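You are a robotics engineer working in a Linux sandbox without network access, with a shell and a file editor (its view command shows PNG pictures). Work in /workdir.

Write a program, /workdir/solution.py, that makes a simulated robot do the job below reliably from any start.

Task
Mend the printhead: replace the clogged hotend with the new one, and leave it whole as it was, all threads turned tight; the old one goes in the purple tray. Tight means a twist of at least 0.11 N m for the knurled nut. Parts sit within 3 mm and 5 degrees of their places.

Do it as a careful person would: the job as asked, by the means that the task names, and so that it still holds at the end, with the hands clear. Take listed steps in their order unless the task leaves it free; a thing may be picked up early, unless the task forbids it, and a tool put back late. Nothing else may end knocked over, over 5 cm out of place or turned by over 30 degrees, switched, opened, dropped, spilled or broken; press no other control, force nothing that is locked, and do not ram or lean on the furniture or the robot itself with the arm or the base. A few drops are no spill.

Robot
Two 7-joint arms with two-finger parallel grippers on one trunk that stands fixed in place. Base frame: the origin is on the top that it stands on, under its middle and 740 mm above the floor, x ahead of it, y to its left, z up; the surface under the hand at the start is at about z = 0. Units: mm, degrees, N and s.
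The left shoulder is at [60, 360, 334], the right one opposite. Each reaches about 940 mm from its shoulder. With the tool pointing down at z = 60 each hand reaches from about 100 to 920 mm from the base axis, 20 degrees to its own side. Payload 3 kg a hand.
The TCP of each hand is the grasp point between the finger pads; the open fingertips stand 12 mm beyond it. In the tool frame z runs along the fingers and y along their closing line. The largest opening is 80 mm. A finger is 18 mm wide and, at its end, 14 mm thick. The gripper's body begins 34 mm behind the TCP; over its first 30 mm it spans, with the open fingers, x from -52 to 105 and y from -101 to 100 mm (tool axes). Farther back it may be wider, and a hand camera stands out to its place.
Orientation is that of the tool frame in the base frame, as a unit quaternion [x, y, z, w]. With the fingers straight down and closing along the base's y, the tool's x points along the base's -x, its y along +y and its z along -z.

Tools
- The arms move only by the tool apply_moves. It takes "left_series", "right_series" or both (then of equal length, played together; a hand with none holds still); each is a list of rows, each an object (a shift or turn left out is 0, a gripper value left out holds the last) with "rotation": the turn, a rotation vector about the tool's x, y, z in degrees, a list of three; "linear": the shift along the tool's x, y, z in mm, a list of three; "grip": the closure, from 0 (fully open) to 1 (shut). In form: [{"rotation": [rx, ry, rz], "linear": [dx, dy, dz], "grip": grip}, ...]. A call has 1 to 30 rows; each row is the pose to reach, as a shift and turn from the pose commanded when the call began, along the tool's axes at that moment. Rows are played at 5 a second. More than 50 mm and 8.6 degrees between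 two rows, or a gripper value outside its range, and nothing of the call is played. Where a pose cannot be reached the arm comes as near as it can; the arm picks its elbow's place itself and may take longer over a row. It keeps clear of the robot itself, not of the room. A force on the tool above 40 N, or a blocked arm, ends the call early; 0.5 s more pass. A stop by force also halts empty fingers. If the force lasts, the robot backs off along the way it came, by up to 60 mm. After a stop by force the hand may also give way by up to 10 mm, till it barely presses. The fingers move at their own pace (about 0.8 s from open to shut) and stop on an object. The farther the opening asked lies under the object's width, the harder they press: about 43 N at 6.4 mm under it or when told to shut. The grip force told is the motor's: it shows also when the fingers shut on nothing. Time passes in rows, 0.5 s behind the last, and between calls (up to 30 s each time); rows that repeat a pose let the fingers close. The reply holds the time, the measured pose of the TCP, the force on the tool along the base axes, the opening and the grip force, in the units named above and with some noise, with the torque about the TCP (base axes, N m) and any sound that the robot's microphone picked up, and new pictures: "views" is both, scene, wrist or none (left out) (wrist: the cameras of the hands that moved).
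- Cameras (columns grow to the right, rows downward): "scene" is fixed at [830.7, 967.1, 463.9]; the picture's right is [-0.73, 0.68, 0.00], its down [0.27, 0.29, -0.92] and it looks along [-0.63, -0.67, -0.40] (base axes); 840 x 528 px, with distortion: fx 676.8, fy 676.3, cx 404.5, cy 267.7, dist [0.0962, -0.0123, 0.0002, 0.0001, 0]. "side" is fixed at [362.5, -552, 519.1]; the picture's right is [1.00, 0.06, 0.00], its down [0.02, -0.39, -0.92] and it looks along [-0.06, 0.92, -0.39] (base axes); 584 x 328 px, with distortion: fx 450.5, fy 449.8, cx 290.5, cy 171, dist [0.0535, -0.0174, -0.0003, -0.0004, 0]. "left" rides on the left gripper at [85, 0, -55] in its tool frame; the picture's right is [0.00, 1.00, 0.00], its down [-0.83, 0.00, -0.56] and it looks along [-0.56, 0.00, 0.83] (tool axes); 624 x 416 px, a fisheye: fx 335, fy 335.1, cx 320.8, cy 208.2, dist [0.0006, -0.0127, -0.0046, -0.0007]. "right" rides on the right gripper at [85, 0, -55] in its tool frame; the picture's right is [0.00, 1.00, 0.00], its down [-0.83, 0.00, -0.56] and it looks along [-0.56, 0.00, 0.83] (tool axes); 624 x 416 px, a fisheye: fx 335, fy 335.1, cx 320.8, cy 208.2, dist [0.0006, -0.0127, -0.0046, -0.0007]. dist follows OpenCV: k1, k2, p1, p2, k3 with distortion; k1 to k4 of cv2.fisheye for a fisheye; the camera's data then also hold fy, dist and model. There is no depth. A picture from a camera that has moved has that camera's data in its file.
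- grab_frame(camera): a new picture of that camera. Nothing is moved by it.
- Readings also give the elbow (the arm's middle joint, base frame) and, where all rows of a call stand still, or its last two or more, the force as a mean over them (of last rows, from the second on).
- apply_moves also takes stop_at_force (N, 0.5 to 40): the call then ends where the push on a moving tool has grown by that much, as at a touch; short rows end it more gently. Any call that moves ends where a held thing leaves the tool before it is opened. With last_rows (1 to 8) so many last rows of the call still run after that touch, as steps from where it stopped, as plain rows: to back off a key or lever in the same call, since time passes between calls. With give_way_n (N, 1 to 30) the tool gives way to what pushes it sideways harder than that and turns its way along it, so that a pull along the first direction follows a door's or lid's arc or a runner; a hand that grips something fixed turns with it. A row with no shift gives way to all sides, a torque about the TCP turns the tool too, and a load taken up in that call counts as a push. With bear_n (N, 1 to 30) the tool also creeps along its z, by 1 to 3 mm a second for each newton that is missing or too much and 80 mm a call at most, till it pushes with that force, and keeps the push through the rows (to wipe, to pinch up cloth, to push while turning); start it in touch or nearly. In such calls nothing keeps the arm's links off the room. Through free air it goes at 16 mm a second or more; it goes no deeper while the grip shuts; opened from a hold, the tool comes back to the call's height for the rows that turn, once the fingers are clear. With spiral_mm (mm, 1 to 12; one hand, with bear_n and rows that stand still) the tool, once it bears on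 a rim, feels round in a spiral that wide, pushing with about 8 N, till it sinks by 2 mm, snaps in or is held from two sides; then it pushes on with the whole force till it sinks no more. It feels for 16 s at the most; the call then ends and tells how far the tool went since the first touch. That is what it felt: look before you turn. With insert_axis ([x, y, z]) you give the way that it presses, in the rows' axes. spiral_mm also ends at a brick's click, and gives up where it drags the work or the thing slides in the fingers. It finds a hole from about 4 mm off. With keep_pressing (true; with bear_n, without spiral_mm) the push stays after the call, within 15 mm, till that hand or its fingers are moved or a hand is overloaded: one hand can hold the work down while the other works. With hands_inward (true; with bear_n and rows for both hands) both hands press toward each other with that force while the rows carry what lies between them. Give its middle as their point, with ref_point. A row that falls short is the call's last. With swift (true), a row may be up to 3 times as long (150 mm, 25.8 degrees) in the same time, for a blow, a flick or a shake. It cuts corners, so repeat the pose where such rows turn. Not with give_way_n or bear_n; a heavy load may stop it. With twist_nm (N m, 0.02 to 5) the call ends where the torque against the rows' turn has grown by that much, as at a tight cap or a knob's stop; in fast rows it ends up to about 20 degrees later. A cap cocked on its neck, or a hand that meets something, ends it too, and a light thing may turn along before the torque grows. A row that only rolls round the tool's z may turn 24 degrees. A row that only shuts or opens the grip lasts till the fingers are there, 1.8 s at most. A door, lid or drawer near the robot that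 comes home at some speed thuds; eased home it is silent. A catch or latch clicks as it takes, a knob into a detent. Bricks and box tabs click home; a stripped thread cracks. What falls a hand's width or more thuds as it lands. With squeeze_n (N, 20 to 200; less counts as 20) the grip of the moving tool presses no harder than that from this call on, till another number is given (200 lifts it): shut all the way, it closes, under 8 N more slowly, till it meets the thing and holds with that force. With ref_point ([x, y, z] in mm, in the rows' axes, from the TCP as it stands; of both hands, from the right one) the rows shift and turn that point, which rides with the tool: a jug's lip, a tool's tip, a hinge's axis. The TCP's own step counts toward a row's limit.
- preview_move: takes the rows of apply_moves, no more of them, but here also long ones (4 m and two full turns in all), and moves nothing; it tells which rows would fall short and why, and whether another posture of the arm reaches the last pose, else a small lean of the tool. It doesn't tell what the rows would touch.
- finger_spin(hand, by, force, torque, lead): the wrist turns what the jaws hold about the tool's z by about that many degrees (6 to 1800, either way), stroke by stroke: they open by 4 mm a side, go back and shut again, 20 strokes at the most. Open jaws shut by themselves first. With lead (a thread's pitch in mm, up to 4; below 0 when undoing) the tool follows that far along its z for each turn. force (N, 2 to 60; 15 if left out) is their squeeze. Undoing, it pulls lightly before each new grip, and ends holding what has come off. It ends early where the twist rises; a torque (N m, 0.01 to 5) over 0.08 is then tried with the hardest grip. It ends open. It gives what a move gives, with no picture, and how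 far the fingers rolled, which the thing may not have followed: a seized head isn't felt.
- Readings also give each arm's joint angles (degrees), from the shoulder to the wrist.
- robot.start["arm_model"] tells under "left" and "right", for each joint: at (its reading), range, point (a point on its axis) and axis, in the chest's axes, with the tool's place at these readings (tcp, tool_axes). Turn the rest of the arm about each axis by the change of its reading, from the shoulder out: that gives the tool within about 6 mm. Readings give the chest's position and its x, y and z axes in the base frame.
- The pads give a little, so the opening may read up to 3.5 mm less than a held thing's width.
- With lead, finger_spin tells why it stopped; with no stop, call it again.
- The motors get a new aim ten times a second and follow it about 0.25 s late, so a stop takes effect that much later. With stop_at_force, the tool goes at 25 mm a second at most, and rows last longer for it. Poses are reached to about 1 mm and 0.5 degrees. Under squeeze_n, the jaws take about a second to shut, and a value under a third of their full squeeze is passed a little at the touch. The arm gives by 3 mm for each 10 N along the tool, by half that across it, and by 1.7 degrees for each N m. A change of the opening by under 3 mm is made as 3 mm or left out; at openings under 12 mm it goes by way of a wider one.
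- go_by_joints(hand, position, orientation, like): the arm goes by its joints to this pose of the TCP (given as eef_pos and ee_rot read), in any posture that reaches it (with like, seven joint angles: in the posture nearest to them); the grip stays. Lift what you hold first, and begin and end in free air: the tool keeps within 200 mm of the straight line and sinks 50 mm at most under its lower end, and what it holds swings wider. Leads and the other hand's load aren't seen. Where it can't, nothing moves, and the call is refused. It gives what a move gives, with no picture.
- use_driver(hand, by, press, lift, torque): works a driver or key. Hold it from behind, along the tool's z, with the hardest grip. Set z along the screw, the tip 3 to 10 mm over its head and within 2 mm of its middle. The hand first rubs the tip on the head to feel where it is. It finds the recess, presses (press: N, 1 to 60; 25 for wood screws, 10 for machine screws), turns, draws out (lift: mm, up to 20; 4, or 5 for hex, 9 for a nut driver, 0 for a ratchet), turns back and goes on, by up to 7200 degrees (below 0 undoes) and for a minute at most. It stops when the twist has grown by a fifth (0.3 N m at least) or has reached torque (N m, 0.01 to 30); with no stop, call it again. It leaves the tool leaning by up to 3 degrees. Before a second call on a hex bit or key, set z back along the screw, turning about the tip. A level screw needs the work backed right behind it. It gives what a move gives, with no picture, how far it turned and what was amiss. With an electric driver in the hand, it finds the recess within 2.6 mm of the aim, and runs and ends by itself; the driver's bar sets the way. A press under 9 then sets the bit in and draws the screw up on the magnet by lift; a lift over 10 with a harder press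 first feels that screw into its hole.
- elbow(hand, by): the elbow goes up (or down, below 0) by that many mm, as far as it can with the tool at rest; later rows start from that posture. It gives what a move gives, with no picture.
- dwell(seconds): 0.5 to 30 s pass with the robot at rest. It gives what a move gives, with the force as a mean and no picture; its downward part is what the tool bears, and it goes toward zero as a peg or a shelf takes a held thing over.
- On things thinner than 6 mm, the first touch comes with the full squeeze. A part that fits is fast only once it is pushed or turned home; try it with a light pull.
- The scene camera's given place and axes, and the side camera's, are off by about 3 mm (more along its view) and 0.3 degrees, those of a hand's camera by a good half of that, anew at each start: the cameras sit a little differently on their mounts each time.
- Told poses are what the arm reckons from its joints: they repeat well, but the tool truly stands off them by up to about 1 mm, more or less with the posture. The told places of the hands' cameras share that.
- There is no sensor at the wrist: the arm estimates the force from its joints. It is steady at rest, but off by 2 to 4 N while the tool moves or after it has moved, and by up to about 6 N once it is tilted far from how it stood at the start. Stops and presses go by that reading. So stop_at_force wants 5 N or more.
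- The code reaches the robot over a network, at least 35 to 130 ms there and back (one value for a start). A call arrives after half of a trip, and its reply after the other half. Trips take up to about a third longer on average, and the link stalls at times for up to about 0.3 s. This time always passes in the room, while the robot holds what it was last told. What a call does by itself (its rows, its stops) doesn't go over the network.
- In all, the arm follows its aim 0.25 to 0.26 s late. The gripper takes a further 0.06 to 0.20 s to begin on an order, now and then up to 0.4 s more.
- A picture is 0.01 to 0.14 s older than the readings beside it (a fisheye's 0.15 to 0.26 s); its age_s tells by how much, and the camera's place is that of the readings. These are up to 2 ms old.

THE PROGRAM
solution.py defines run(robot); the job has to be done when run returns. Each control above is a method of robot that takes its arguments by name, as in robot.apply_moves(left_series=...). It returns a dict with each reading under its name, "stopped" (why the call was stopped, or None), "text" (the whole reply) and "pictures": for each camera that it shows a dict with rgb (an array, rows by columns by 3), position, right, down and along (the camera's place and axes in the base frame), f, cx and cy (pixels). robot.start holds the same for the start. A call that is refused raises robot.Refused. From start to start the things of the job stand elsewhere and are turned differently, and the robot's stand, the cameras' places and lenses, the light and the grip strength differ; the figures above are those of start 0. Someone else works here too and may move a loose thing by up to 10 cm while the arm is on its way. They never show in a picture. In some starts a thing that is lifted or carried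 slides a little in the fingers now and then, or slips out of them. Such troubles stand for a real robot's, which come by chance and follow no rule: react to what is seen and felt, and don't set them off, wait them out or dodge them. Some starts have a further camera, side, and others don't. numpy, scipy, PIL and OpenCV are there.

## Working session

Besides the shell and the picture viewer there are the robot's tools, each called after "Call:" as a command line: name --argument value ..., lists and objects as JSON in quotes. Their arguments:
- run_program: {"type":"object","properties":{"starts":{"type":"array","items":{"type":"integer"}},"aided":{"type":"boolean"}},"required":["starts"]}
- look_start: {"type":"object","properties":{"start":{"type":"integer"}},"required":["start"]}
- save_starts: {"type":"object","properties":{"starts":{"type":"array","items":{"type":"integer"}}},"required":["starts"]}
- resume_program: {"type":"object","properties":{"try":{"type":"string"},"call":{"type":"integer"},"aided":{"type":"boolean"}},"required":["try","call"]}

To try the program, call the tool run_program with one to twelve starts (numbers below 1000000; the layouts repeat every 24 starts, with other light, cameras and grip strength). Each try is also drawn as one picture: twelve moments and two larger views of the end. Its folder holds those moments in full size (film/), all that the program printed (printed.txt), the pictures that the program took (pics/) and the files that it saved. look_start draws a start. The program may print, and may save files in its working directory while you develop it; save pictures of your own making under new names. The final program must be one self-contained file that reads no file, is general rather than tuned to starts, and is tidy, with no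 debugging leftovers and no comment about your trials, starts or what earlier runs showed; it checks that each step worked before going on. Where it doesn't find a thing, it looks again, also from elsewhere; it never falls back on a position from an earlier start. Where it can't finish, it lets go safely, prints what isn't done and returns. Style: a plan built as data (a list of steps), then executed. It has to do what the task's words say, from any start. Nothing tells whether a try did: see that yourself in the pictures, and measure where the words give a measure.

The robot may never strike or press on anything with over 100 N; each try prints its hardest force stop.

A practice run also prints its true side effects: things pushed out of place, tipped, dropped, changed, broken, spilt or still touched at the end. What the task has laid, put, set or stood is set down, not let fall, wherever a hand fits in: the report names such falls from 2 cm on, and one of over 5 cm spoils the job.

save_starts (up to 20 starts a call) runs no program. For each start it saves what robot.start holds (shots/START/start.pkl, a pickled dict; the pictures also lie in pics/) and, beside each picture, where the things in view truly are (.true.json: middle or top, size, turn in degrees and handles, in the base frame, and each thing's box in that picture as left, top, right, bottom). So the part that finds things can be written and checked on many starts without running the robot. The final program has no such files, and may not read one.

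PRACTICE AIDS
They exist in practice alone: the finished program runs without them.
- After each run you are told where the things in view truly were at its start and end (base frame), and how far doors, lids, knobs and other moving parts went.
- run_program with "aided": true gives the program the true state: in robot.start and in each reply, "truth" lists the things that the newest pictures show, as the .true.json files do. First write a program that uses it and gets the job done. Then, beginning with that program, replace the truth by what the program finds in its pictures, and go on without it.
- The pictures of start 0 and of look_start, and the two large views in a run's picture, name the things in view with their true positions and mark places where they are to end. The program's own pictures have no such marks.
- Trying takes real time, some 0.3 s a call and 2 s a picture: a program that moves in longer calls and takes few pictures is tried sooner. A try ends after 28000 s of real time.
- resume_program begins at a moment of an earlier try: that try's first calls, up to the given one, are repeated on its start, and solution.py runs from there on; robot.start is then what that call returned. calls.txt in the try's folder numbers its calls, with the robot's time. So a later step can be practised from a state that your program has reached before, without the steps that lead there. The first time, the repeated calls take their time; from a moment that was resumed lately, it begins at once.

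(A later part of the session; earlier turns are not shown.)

```bash
cd /workdir; cat src/i_eyes.py; cat src/c_things.py
```

```text
# ------------------------------------------------------------------------------ finding things

RECOGNISED, CERTAIN = .36, .7  # the least agreement between a shape's edges and a picture, and a good one
COLOURED, PLAIN = .33, .45  # the least agreement with a thing's colours, and one that leaves little doubt


class Eyes:
    """Keeps what is known about the things' places in line with the pictures."""

    def __init__(self, things, room):
        self.things, self.head, self.tray = list(things.values()), things['carriage'], things['tray']
        self.room, self.table, self.false_leads = room, 0., []

    def whole(self, thing):
        """A thing's shape, with all that sits on it."""
        shape = thing.shape
        for part in self.things:
            if part.holder is thing:
                shape = shape.joined(part.shape.placed(part.offset))
        return shape

    def match(self, view, thing, guess, spans, slack, shape=None):
        """Lay a thing on a picture, within `spans` of a guess: (how well it agrees, its pose)."""
        hand = view.blinds
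        view.blinds = hand + [(other.shape, other.place) for other in self.things
                              if other not in (thing, thing.holder) and not other.lost
                              and not (shape and other.holder is thing) and norm((other.place - guess)[:2, 3]) < 200]
        turnable = np.array([1, 1, 1, 1, 1, thing.period > 0])
        place, score = snap([view], shape or thing.shape, guess, turnable * spans)
        place, share = fit([view], shape or thing.shape, place, turnable * slack)
        view.blinds = hand
        return min(score, share), place

    def bed(self, place):
        """The head or the tray, if a pose is over it."""
        point = place[:3, 3] * [1, 1, 0] + 6 * UP
        return self.head if self.head.distance(point) < 0 else self.tray if self.tray.distance(point) < -5 else None

    def floor(self, thing):
        """The height at which a thing lies flat where it is."""
        return self.table + TRAY_FLOOR * (thing.seat is not None and self.bed(thing.place) is self.tray)

    def other_solids(self, thing):
        return [solid.placed(other.place) for other in self.things if other is not thing and not other.lost
                for solid in other.shape.solids]

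    def without_lookalikes(self, views, thing):
        """The views, less what the other things show of this one's colours."""
        colours = {solid.colour for solid in thing.shape.solids} - {None}
        return [view.without(self.other_solids(thing), colours) for view in views]

    def landings(self, views, thing, middle, span, step):
        """Where a fallen thing may lie, as (score, pose): between the other things, in the tray or on the head."""
        def checked(score, place, side):
            showing = [view for view in views if view.shows(place[None, :3, 3]).all()]
            if showing and score > .8 * COLOURED:
                thing.lay(side)
                view = min(showing, key=lambda view: norm(view.eye - place[:3, 3]))
                quality = self.match(view, thing, place, (4, 4, 0, 0, 0, 6), (2, 2, 2, 0, 0, 2))[0]
                score += max(quality - RECOGNISED, 0)
            return score, place

        between = [view.without(self.other_solids(thing) + stand().solids) for view in views]
        found = [(score, place, side) for side in thing.sides
                 for score, place in search(between, side, middle, span, step) if self.room.by_the_table(place[:3, 3])]
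        upon = self.without_lookalikes(views, thing)
        for bed, floors in ((self.tray, [TRAY_FLOOR]), (self.head, range(13, int(thing.seat[2, 3]) + 35, 11))):
            if bed.distance(middle) < span:
                found += [(score, place, side) for side in thing.sides for floor in floors
                          for score, place in search(upon, side, bed.place[:3, 3], 105, step, floor)
                          if self.bed(place) is bed]
        if self.bed(pose(*middle)) is self.head:
            found.append((PLAIN, level(self.head.place, 0) @ thing.seat, thing.upright))
        found = [checked(*lead) for lead in found]
        thing.lay(thing.upright)
        return found

    def sightings(self, views, thing, middle, span, least=COLOURED):
        """Places within `span` of a point where a thing's colours show, the likeliest first."""
        def misses(place):
            return sum(weight for lead, there, weight in self.false_leads
                       if lead is thing and norm((there - place)[:2, 3]) < 20)

        def rank(lead):
            return .3 * misses(lead[1]) + thing.fallen * min(norm(lead[1][:2, 3] - middle[:2]), 250) / 1000 - lead[0]

        step = np.clip(max(thing.radius / 12, span / 200), 2, 6)
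        if thing.lost and thing.fallen:
            found = self.landings(views, thing, middle, span, step)
        else:
            taken = [other for other in self.things if other is not thing and not (other.holder or other.lost)]
            found = [(score, place) for score, place
                     in search(views, thing.side._replace(shape=self.whole(thing)), middle, span, step)
                     if all(other.distance(place[:3, 3] + 5 * UP) > 3 for other in taken)]
        return [raised(place, self.table) for score, place in sorted(found, key=rank)
                if score >= least and misses(place) < 2]

    def spot(self, views, thing, middle, span, least=COLOURED):
        """Find a thing roughly, from afar; tells whether it was seen."""
        places = self.sightings(views, thing, middle, span, least)
        if places:
            thing.suppose(places[0])
        return bool(places)

    def miss(self, thing, words):
        """Give up the place where a thing was thought to be; returns the trouble to raise."""
        self.false_leads.append((thing, thing.place, .4 if thing.sure and not thing.holder else 1))
        thing.lose()
        return Trouble(words)

    def guesses(self, view, thing, middle, floor):
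        """For each heading at which a thing's colours show well near a point, its likeliest pose."""
        side = thing.side._replace(shape=self.whole(thing))
        places, yaws, scores = colour_scores([view], side, middle, 24, 2, floor - self.table)
        return [pose(*places.reshape(-1, 3)[layer.argmax(), :2], floor, rz=yaw)
                for yaw, layer in zip(yaws, scores) if layer.max() > max(.6 * scores.max(), .6 * COLOURED)]

    def locate(self, view, thing, doubt):
        """Find a thing exactly, on the table right below; `doubt` is how far the camera may be off in height.

        Returns the pose at which it appears, which is above or under the table by the camera's error.
        """
        def best(guesses):
            trials = [self.match(view, thing, raised(guess, z), (5, 5, 0, 0, 0, 8), (2, 2, doubt, 0, 0, 2), shape)
                      for guess in guesses for z in ((0, -3, 3, -6, 6) if doubt > 1 else (0,))]
            return max([(quality, place), *trials], key=lambda pair: pair[0])

        shape, floor = self.whole(thing), self.floor(thing)
        known = level(thing.place, floor)
        quality, place = 0, known
        quality, place = best([known])
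        if quality < CERTAIN:
            turns = (0, 90) if thing.period == 180 else (0,)
            sighted = self.sightings([view], thing, known[:3, 3], 150)
            quality, place = best(there @ pose(rz=turn) for there in sighted for turn in turns)
            if sighted and (quality < .5 or norm(motion(known, place)) > 8):
                quality, place = best(self.guesses(view, thing, sighted[0][:3, 3], floor))
        if quality < .5:
            quality, place = best(pose(*8 * way) @ known for way in circle(np.arange(0, 360, 60)))
        if quality < CERTAIN:
            quality, place = best([level(place, floor)])
        if quality < RECOGNISED:
            raise self.miss(thing, f'the {thing.name} is not where it was')
        along = (view.tool @ view.mount)[:3, 2]
        thing.put(pose(*place[:3, 3] + (floor - place[2, 3]) / along[2] * along, rz=thing.heading(place)))
        return place

    def identify(self, views, thing, doubt):
        """See on which side a fallen thing lies; tells whether it lies flat, or else in its seat on the head."""
        def trial(view, guess):
            return self.match(view, thing, level(guess, floor), (6, 6, 0, 0, 0, 6), (2, 2, doubt, 0, 0, 2))

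        (*earlier, newest), lead, floor, found = views, thing.place, self.floor(thing), []
        if self.bed(lead) is self.head:
            thing.lay(thing.upright)
            in_view = newest.shows(carry(self.head.place @ thing.seat, [thing.height * UP])).all()
            return in_view and self.follow_part(newest, thing, 1.3 * RECOGNISED)
        for side in thing.sides[::-1]:
            thing.lay(side)
            guesses = [lead] + [place for _, _, place, _ in found] + self.guesses(newest, thing, lead[:3, 3], floor)
            quality, place = max((trial(newest, guess) for guess in guesses), key=lambda pair: pair[0])
            before = [trial(view, place)[0] for view in earlier]
            colour = colour_scores(views, side, place[:3, 3], 3, 2, floor - self.table)[2].max()
            rank = (quality + sum(before)) * colour ** .5 * (1.1 if side is thing.upright else 1)
            confirmed = min(quality, max(before, default=0)) > 1.2 * RECOGNISED
            found.append((rank, confirmed or quality > CERTAIN, place, side))
        _, recognised, place, side = max(found, key=lambda entry: entry[0])
        thing.lay(side)
        if recognised:
            thing.put(pose(*place[:2, 3], floor, rz=thing.heading(place)))
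        return recognised

    def leaning(self, view, thing, side):
        """How well a picture shows a thing leaning on something low, with this side up; and at which pose."""
        thing.lay(side)
        start = raised(search([view], side, thing.place[:3, 3], 26, 2, 5)[0][1], self.table)
        middle, slack = pose(z=thing.height / 2), (3, 3, 4, 6, 6, 3)
        guesses = [start @ middle @ pose(rx=x, ry=y) @ inv(middle) for x, y in 14 * circle(np.arange(0, 360, 45))]
        quality, place = max((self.match(view, thing, guess, (6, 6, 0, 0, 0, 9), slack) for guess in guesses),
                             key=lambda pair: pair[0])
        for _ in range(2):
            quality, place = self.match(view, thing, place, (2, 2, 0, 0, 0, 3), slack)
        return quality, place, side

    def estimate(self, views, thing):
        """Find a fallen thing that is propped up: by its edges, or else by its colours as seen from several sides."""
        quality, place, side = max((self.leaning(view, thing, side) for view in views for side in thing.sides),
                                   key=lambda trial: trial[0])
        if quality < 1.1 * CERTAIN:
            views, middle = self.without_lookalikes(views, thing), thing.place[:3, 3]
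            bedded = min(self.head.distance(middle), self.tray.distance(middle)) < 20
            floors = range(1, int(thing.seat[2, 3]) + 40 if bedded else 16, 4)
            score, place, side = max(((*search(views, side, middle, 36, 2, floor)[0], side) for side in thing.sides
                                      for floor in floors), key=lambda trial: trial[0])
            if score < PLAIN:
                raise self.miss(thing, f'the {thing.name} is not where it seemed to be')
            place = raised(place, self.table)
        thing.lay(side)
        thing.suppose(place)

    def follow_head(self, view):
        """Take note of the small shifts that the head makes when it is worked on."""
        before = self.head.place
        quality, place = self.match(view, self.head, before, (3, 3, 0, 0, 0, 2), (1.5, 1.5, 0, 0, 0, 1.5))
        if quality > 1.4 * RECOGNISED:
            self.head.put(place)
        else:
            self.locate(view, self.head, 0)
        if np.abs(motion(before, self.head.place)).max() > 8:
            raise Trouble('the head has moved')

    def follow_load(self, view, thing):
        """Measure how a thing sits in the fingers; tells whether it sits well enough to go on the head."""
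        hotend, held, close = 'hotend' in thing.name, thing.place, (1, 3, 3, 0, 0, 0)
        if thing.period:
            near = self.match(view, thing, held, close, (.5, 2, 2, 2, 0, 1))
            trials = [near, self.match(view, thing, held, (1, 8, 8, 16, 0, 0), (.5, 2, 2, 3, 0, 1))]
            trials += [self.match(view, thing, held @ rolled(roll), close, (1, 2, 2, 2, 3, 1))
                       for roll in (-9, 9) if hotend]
            quality, place = max(trials, key=lambda trial: trial[0] + .15 * (trial is near))
        else:
            quality, place = self.match(view, thing, held, (0, 6, 0, 0, 0, 0), (.5, 1, .2, 0, 0, 0))
        if quality < .8 * RECOGNISED:
            thing.fallen = True
            return False
        shift = motion(held, place)
        if hotend and abs(shift[2]) < 2 and norm(shift[3:5]) < 3:
            place = self.match(view, thing, held @ pose(*shift[:2]), (0, 3, 0, 0, 0, 0), (.5, 2, 0, 0, 0, 1))[1]
        thing.put(place, thing.holder)
        x, _, z = thing.offset[:3, 3]
        upright = thing.offset[2, 2] < -np.cos(np.radians(3))
        return upright and abs(z - thing.grip_height) < 4 and (thing.period > 0 or abs(x) < 1.8)

    def follow_part(self, view, thing, least=RECOGNISED):
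        """Measure how a part sits on the head; tells whether it was seen there."""
        if 'hotend' in thing.name:
            spans, slack = (1.5, 4, 6, 0, 0, 0), (1, 2, 1.5, 2, 0, 2)
        else:
            spans, slack = (0, 0, 8, 0, 0, 0), np.array([.5, .5, 2, 1, 1, .5]) * [1, 1, 1, *[thing.period > 0] * 3]
        quality, place = self.match(view, thing, self.head.place @ raised(thing.seat, 3), spans, slack)
        if quality > least:
            thing.put(place, self.head)
        return quality > least

    def calibrate(self, arm, views, places):
        """From views of the head at several rolls, and where each put it: the camera's place, and the head's."""
        known = np.vstack([np.c_[np.eye(3), -(view.tool @ view.mount)[:3, :3]] / .3 for view in views])
        seen = np.hstack([place[:3, 3] for place in places]) / .3
        prior = np.diag([0, 0, 1 / .7, 1 / 2, 1 / 2, 1 / 3.5])
        head, shift = np.linalg.lstsq(np.r_[known, prior], np.r_[seen, np.zeros(6)], rcond=None)[0].reshape(2, 3)
        for view in views:
            view.mount = view.mount @ pose(*shift)
        slack = 2, 2, .6, 0, 0, 2, 1.5, 1.5, 2, .2, .2, .2
        place, share = fit(views, self.whole(self.head), pose(*head, rz=yaw_of(places[0])), slack)
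        if share < 1.4 * RECOGNISED:
            raise Trouble('the views of the head do not agree')
        self.head.put(place)
        arm.mount, arm.doubt, self.table = views[0].mount, .5, place[2, 3]


# -------------------------------------------------------------------------------------- things

STUDS = ((-20, 20), (20, -20))
STUD_TOP = 101
PITCH = .7
THREAD = 4.3  # how far a nut rises till it is free
BLOCK_GRIP = 0, 0, -23, 19  # on a hotend's heater block, which is 2 mm higher than wide
LEGS = -17, 17  # where a bridge is gripped across; in the middle, a pad would wedge in its arch
TRAY_FLOOR = 4


def polyline(corners, count):
    corners = np.array(corners, float)
    return np.array([[*(a + share * (b - a)), *unit(b - a)]
                     for a, b in zip(corners, corners[1:]) for share in (np.arange(count) + .5) / count])


def carriage_shape():
    solids = [box('dark', 57.7, -53.7, 101.7, 0, 13, corner=8.5, edges='tb'),
              box('green', 30.5, -32, 92, 24, 31, edges=''),
              box('green', 26, -32, -14, 31, 45, edges=''), box('green', 26, 14, 26, 31, 45, edges=''),
              box('pale', 21, 45, 87, 31, 66, corner=5.3, edges='t'),
              ring(8.87, 66, y=66), ring(5.5, 66, y=66, colour='brass')]
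    solids += [ring(2.57, 67, x, 66 + y) for x in (-15.46, 15.46) for y in (-15.46, 15.46)]
    return Shape(solids + [post(None, 2, 45, STUD_TOP, x, y, '') for x, y in STUDS])


def plate_shape(colour, half, height, rings=(), lines=np.zeros((0, 6))):
    holes = [ring(2.28, z, x, y) for x in (-20, 20) for y in (-20, 20) for z in (0, height)]
    return Shape([box(colour, half, -half, half, 0, height, corner=3.1), *holes, *rings], lines)


def honeycomb():
    cells = [8.59 * np.array([a + b / 2, .866 * b]) for a in range(-2, 3) for b in range(-2, 3) if abs(a + b) < 3]
    walls = circle(np.arange(0, 360, 60))
    return np.array([[*(cell + 3.25 * wall), 7.9, -wall[1], wall[0], 0] for cell in cells for wall in walls])


def bridge_shape(colour, front, gap, arch, horn=()):
    """A bar on two legs, with a hole through each leg."""
    solids = [box(colour, 26, front, 6, arch, 13.7, edges='ts')]
    lines = [polyline([(-gap, y, arch), (gap, y, arch)], 6) for y in (front, 6)]
    for side in (-1, 1):
        solids += [box(colour, (26 - gap) / 2, front, 6, 0, arch, x=side * (26 + gap) / 2, edges='bs'),
                   ring(2.39, 13.7, 20 * side), ring(2.39, 0, 20 * side)]
        if horn:
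            solids.append(box(colour, 3.5, -23, front, 0, 10.8, x=13.5 * side, edges=''))
            lines += [polyline([(side * x, y, z) for x, y in horn], 2) for z in (0, 10.8)]
    return Shape(solids, np.vstack(lines))


def hotend_shape(colour):
    return Shape([box(colour, 9.3, -27.5, -16.3, 1, 21.6, corner=.8), barrel('steel', 10.9, -12.2, 12.85),
                  barrel('steel', 7.9, 14, 17.8, 'ts'), barrel('steel', 5, 17.8, 23.8, ''),
                  barrel('steel', 7.9, 23.8, 27.8)])


# A way in which a thing can lie. `bulk` encloses it, `period` is the turn after which it looks the
# same, and `grips` are where the fingers can close on it: (turn about z, x, y, width).
Side = namedtuple('Side', 'shape bulk period grips', defaults=((),))


def tumbling(upright, spin=0., across=(0,)):
    """The sides that a thing lies on as it is tipped over its x axis: upright, on edge and upside down."""
    solid, sides = upright.bulk.solids[0], [upright]
    middle = carry(solid.frame, [0, 0, solid.top / 2])
    for angle, period in ((90, 360), (180, upright.period)):
        turn = pose(rx=angle) @ pose(rz=spin)
        x, y, z = np.abs(turn[:3, :3] @ [*solid.core + solid.corner, solid.top / 2])
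        grips = [(0, 0, 0, 2 * x)] + [(90, aside, 0, 2 * y) for aside in across]
        sides.append(Side(upright.shape.placed(raised(turn @ pose(*-middle), z)),
                          Shape([box(None, x, -y, y, 0, 2 * z)]), period, grips))
    return sides


class Thing:
    """A thing of the job, and where it is known to be: on the table, on the head or in a hand.

    The first of its `sides` is the upright one; a quarter turn in a side's widest grip leads to the one before.
    `seat` is its pose on the head, and `grip_height` that of the TCP when it is held for the work there.
    """

    def __init__(self, name, sides, seat=None, grip_height=14.):
        self.name, self.sides, self.upright, self.seat, self.grip_height = name, sides, sides[0], seat, grip_height
        self.holder = self.offset = self.origin = None
        self.lost, self.sure, self.fallen = True, False, False
        self.lay(self.upright)
        self.radius = max(norm(carry(s.frame, np.c_[s.rim, 0 * s.rim[:, 0]]), axis=1).max() for s in self.bulk.solids)

    def lay(self, side):
        self.side, (self.shape, self.bulk, self.period, self.grips) = side, side
        self.width, self.height = side.grips[0][3] if side.grips else 0, side.bulk.solids[0].top

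    @property
    def place(self):
        return self.holder.place @ self.offset if self.holder else self.offset

    def put(self, place, holder=None):
        self.holder, self.offset = holder, inv(holder.place) @ place if holder else place
        self.lost, self.sure = False, True

    def suppose(self, place):
        """Take a place on the table for the thing's, till it has been seen there from nearby."""
        self.origin = level(self.place, 0) if self.sure else self.origin
        self.holder, self.offset, self.lost, self.sure = None, place, False, False

    def lose(self):
        """Take note that the thing has to be looked for, round the place where it last was for sure."""
        self.suppose(level(self.place, 0) if self.sure or self.origin is None else self.origin)
        self.lost, self.fallen = True, len(self.sides) > 1

    def heading(self, place):
        """Of the headings in which the thing looks as at this pose, the one nearest to what it last had."""
        last = yaw_of(self.place if self.sure or self.origin is None else self.origin)
        return last + (wrap(yaw_of(place) - last, self.period) if self.period else 0)

    def grasp(self, turn, x, y, width, lean=0., tilt=0.):
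        """A deep grasp on the table, in the thing's frame; at turn 0 the camera is on its +y side.

        The hand leans about the fingers' closing line, away from the camera, and tilts along it.
        """
        tool = pose(x, y, self.height / 2, rz=turn - 90) @ pose(rx=tilt) @ pose(ry=180 + lean) @ pose(z=-5)
        tips = carry(tool, [(edge, side * (width / 2 + 16), 12) for edge in (-9, 9) for side in (-1, 1)])
        return raised(tool, max(1.5 - tips[:, 2].min(), 0))

    def square_grasp(self, turn):
        """The upright grasp that also serves on the head."""
        return pose(*self.grips[0][1:3], self.grip_height, rz=turn - 90) @ pose(ry=180)

    def distance(self, points):
        return self.bulk.distance(carry(inv(self.place), points))


def carriage():
    bulk = [box(None, 58, -54, 102, 0, 13), box(None, 31, -45, 92, 0, 67), box(None, 29, -29, 29, 0, 104)]
    return Thing('carriage', [Side(carriage_shape(), Shape(bulk), 360, [(0, 0, 68, 42)])], grip_height=62)


def tray():
    solids = [box('purple', 70, -55, 55, 26.59, 27, corner=12, edges='t')]
    for side in (-1, 1):
        solids += [box(None, 2, -47, 47, 0, 27, x=68 * side, edges=''),
                   box(None, 62, 53 * side - 2, 53 * side + 2, 0, 27, edges='')]
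    return Thing('tray', [Side(Shape(solids), Shape([box(None, 70, -55, 55, 0, 28, corner=12)]), 180)])


def rolled(angle):
    """A hotend's turn about its own axis."""
    return pose(z=11, ry=angle) @ pose(z=-11)


def hotend(name, colour):
    grips = [(0, 0, 0, 22), (0, 0, 8, 22), BLOCK_GRIP, (90, 0, -3.5, 63)]
    upright = Side(hotend_shape(colour), Shape([box(None, 11, -35, 28, 0, 22)]), 360, grips)
    sides = [upright, upright._replace(shape=upright.shape.placed(rolled(90)))]
    return Thing(name, sides, pose(0, -.3, 34), 21.5)


def clamp():
    grips = [(0, 0, 0, 52)] + [(90, x, 0, 12) for x in LEGS]
    upright = Side(bridge_shape('blue', -6, 9, 8.25), Shape([box(None, 26, -6, 6, 0, 14)]), 180, grips)
    return Thing('clamp', tumbling(upright, 0, LEGS), pose(0, 20, 45), 17.5)


def duct():
    shape = bridge_shape('orange', -16, 11.7, 11.6, ((25.5, -16), (15.7, -23.8), (7.3, -23.8), (11.7, -16)))
    grips = [(0, 0, -3, 52)] + [(90, x, -9, 30) for x in LEGS]
    upright = Side(shape, Shape([box(None, 26, -24, 6, 0, 14)]), 360, grips)
    return Thing('duct', tumbling(upright, 180, LEGS), pose(0, -20, 45), 17.5)


def plate(name, shape, half, height, period, seat, reversible):
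    grips = [(turn, 0, 0, 2 * half) for turn in (0, 90)]
    upright = Side(shape, Shape([box(None, half, -half, half, 0, height)]), period, grips)
    return Thing(name, tumbling(upright)[:3 - reversible], pose(z=seat))


def knurled_nut(name, stud):
    shape = Shape([post('brass', 8.65, 3, 11.85), post('brass', 5, 0, 3, edges='b'), ring(2.15, 11.85), ring(2.15, 0)])
    return Thing(name, tumbling(Side(shape, Shape([post(None, 9, 0, 12)]), 0, [(0, 0, 0, 18)])), pose(*stud, 92), 15)


def make_things():
    shroud = plate_shape('green', 26.45, 9.5, [ring(19, 9.5, colour='wood'), ring(19, 0)])
    fan = plate_shape('black', 24.85, 14.65, [ring(23.5, 14.65), ring(9.1, 14.6, colour='brass'),
                                              ring(23.5, 0), ring(11, 0, colour='dark')])
    grille = plate_shape('pale', 25, 7.9, lines=honeycomb())
    things = [carriage(), tray(), hotend('new hotend', 'red'), hotend('old hotend', 'black'), clamp(), duct(),
              plate('shroud', shroud, 26.5, 10, 90, 59, True), plate('fan', fan, 25, 15, 90, 69, False),
              plate('grille', grille, 25, 8, 180, 84, True),
              knurled_nut('rear nut', STUDS[0]), knurled_nut('front nut', STUDS[1])]
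    return {thing.name: thing for thing in things}
```

```bash
cd /workdir; grep -n "pic 9[0-9]\|pic 10[0-3]" runs/028_start349/log.txt | head -30; cat dev/rs.py; cat dev/harness.py | head -120
```

```text
1798:      pic 90 look<hover<inspect
1804:      pic 91 look<hover<inspect
1810:      pic 92 look<hover<visit
1823:      pic 93 look<hover<visit
1839:      pic 94 look<set_down<take
1853:      pic 95 look<hover<visit
1990:      pic 96 look<hover<visit
2025:      pic 97 look<set_down<take
2039:      pic 98 look<hover<visit
2171:      pic 99 look<hover<visit
2186:      pic 100 look<set_down<take
2220:      pic 101 look<hover<visit
2352:      pic 102 look<hover<visit
2381:      pic 103 look<set_down<take
"""restore a job from a saved shot"""
from fs import *
exec(open('/workdir/dev/harness.py').read().split('def restore')[1].split('def vs_truth')[0].join(['def restore','']))
class R0:
    Refused=Exception
    def __init__(s): s.start=pickle.load(open('/workdir/shots/0/start.pkl','rb'))
def job_at(run,n):
    s=shot(run,n); job=Job(R0()); restore(job,s['state'],pickle.load(open(f'/workdir/runs/{run}/room.pkl','rb')))
    for a in job.arms:
        a.joints=a.rest
        if norm(a.aim[:3,3]-s['p'])<6: a.joints=s['q']
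        a.place=a.aim
    return job,s


# ======== development harness
import os, pickle, time, traceback, builtins
np.set_printoptions(precision=2, suppress=True, linewidth=220)
LOG = open('log.txt', 'a')
def log(*a): builtins.print(*a, file=LOG, flush=True)
def print(*a): log('!!!', *a); builtins.print(*a)
TRUE = {'carriage': ('head carriage', 24), 'new hotend': ('new hotend', -3.5), 'old hotend': ('clogged hotend', -3.5), 'clamp': ('neck clamp', 0), 'duct': ('cooling duct', -9),
        'shroud': ('fan shroud', 0), 'fan': ('head fan', 0), 'grille': ('fan grille', 0), 'rear nut': ('knurled nut', 0), 'front nut': ('knurled nut', 0), 'tray': ('purple tray', 0)}
class Spy:
    def __init__(s, robot):
        s.r, s.Refused, s.start, s.n, s.t, s.truth, s.job, s.pic, s.last = robot, robot.Refused, robot.start, 0, time.time(), [], None, 0, robot.start
    def __getattr__(s, name):
        def call(**k):
            t0 = time.time(); cpu = t0 - s.t
            hand = k.get('hand') or k.get('camera') or [a for a in k if a.endswith('series')][0][:-7]
            who = '<'.join([f.name for f in traceback.extract_stack()[:-1] if f.name not in ('play', '<genexpr>', 'run', 'perform', '<module>')][:-4:-1])
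            try: rep = getattr(s.r, name)(**k)
            except s.Refused as e:
                log('   REFUSED', who, np.round(k.get('like', [])), str(e)[:300]); s.t = time.time(); raise
            s.n += 1; s.t = time.time()
            if name == 'preview_move':
                if 'fall short' in rep['text']: log('   PREVIEW', who, len(k[hand + '_series']), rep['text'][:400].replace('\n', ' '))
                return rep
            arm = s.job.arms[hand == 'right']
            if name == 'grab_frame':
                s.pic += 1; s.truth = rep.get('truth') or []
                pickle.dump(dict(pic=rep['pictures'][hand], p=arm.place[:3, 3], R=arm.place[:3, :3], w=arm.opening, q=arm.joints, truth=rep.get('truth'), mount=arm.mount, state=state(s.job)), open('shot_%d.pkl' % s.pic, 'wb'))
                log('      pic', s.pic, who); return rep
            s.last = rep
            extra = [l[:200] for l in rep['text'].split('\n') if not l.startswith(('left_', 'right_', 'chest', 'clock', 'hardest', 'stops so', 'right joints', 'left joints'))]
            q = np.array(rep[hand + '_joint angles']); T = pose(*rep[hand + '_eef_pos']); T[:3, :3] = Rotation.from_quat(rep[hand + '_ee_rot']).as_matrix()
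            if name == 'apply_moves': r = k[hand + '_series']; m = motion(arm.aim @ pose(*r[-1]['linear'], *r[-1]['rotation']), T); more = 'n%d e%s' % (len(r), m[:3].round(1)) + (' rot%s' % m[3:].round(1) if norm(m[3:]) > 1 else '')
            elif name == 'go_by_joints': d = q - k['like']; more = 'e%s' % (T[:3, 3] - k['position']).round(1) + (' dq%s' % d.round() if np.abs(d).max() > 3 else '')
            else: more = ''
            log('%3d %5.1f %2.0f+%2.0fs %s %s' % (s.n, rep['clock'], cpu, s.t - t0, hand[0], who), T[:3, 3].round(1), more, 'F', np.round(rep[hand + '_contact_force']).astype(int), 'w', rep[hand + '_grip_width'], rep[hand + '_grip_force'], q.round().astype(int), *extra)
            return rep
        return call
def state(job):
    name = lambda h: None if h is None else getattr(h, 'name', None) or h.hand
    return dict(things={n: (name(t.holder), t.offset, t.lost, t.fallen, [k for k, x in enumerate(t.sides) if x is t.side], t.sure, t.origin) for n, t in job.things.items()}, table=job.eyes.table, home=job.home, team=[a.hand for a in job.team], worker=name(job.worker),
                arms={a.hand: (a.mount, a.doubt, a.aim, a.hover, name(a.load), a.awkward) for a in job.arms})
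def restore(job, st, room=None):
    by = {**job.things, **{a.hand: a for a in job.arms}, None: None}
    for n, (h, o, l, *more) in st['things'].items():
        t = job.things[n]; t.holder, t.offset, t.lost = by[h], o, l
        if more: t.fallen = more[0]; t.lay(t.sides[(more[1] or [0])[0]])
        t.sure, t.origin = more[2:4] if len(more) > 2 else (True, None)
    job.home = st.get('home')
    job.eyes.table, job.team, job.worker = st['table'], [by[h] for h in st['team']], by[st['worker']]
    for h, v in st['arms'].items(): a = by[h]; a.mount, a.doubt, a.aim, a.hover, load, a.awkward = v; a.load = by[load]
    if room: job.planner.room.bare = room[0]; job.planner.room.inland = room[2] if len(room) > 2 else ndimage.distance_transform_edt(ndimage.binary_fill_holes(cv2.morphologyEx((room[0] > 8).astype(np.uint8), cv2.MORPH_CLOSE, disc(20)))) * 4; job.planner.room.fill(room[1])
def vs_truth(thing, place):
    name, off = TRUE[thing.name]; c = carry(place, [0, off, 0])
    ts = [t for t in SPY.truth if t['name'] == name and 'centre' in t]
    if not ts: return ''
    t = min(ts, key=lambda t: norm(c[:2] - t['centre'][:2]))
    return 'true d%s dz %.1f dyaw %.1f tilt %s' % ((c[:2] - t['centre'][:2]).round(1), place[2, 3] - t['foot_top_z'][0], wrap(yaw_of(place) - t['yaw'], thing.period or 1e-9), t['tilt'])
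_match, _sightings, _calibrate = Eyes.match, Eyes.sightings, Eyes.calibrate
def match(self, view, thing, guess, spans, slack, shape=None):
    q, place = _match(self, view, thing, guess, spans, slack, shape)
    if 'identify' in [f.name for f in traceback.extract_stack()[-5:]] and traceback.extract_stack()[-2].name != 'follow_part': return q, place
    log('        match', traceback.extract_stack()[-2].name, thing.name, 'q %.2f' % q, motion(guess, place), vs_truth(thing, place)); return q, place
def sightings(self, views, thing, *a):
    out = _sightings(self, views, thing, *a); log('        sightings', thing.name, [(p[:3, 3].round().tolist(), round(yaw_of(p))) for p in out[:4]]); return out
def calibrate(self, arm, views, places):
    _calibrate(self, arm, views, places); log('        calibrated', arm.hand, motion(CAMERA, arm.mount), 'table %.2f' % self.table, vs_truth(self.head, self.head.place))
_identify = Eyes.identify
def identify(self, view, thing, doubt):
    ok = None
    try: ok = _identify(self, view, thing, doubt); return ok
    finally: log('        identified', ok, thing.name, 'side', [k for k, x in enumerate(thing.sides) if x is thing.side], 'yaw %.0f' % yaw_of(thing.place), vs_truth(thing, thing.place))
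Eyes.match, Eyes.sightings, Eyes.calibrate, Eyes.identify = match, sightings, calibrate, identify
def run(robot):
    global SPY
    SPY = Spy(robot); job = SPY.job = Job(SPY); first = 0; t0 = time.time()
    if RESUME:
        first = RESUME[1]; restore(job, pickle.load(open('../%s/state_%d.pkl' % RESUME[:2], 'rb')), pickle.load(open('../%s/room.pkl' % RESUME[0], 'rb')))
    plan = PLAN[:STOP]
    for number, step in list(enumerate(plan))[first:]:
        pickle.dump(state(job), open('state_%d.pkl' % number, 'wb')); pickle.dump((job.planner.room.bare, job.planner.room.heights, job.planner.room.inland), open('room.pkl', 'wb'))
        log('==== step', number, step[2], 'after call', SPY.n, 'clock', SPY.last['clock'], 'real %.0f' % (time.time() - t0))
        try: ok = perform(job, *step)
        except Exception: log(traceback.format_exc()); builtins.print(traceback.format_exc()[-600:]); return
        if not ok: print('FAILED at', number, step[2]); return
    pickle.dump(state(job), open('state_%d.pkl' % len(plan), 'wb'))
    if EXTRA: EXTRA(job)
    print('finished, real %.0f s, clock %.0f' % (time.time() - t0, SPY.last['clock']))
RESUME, STOP, EXTRA = None, 99, None
```

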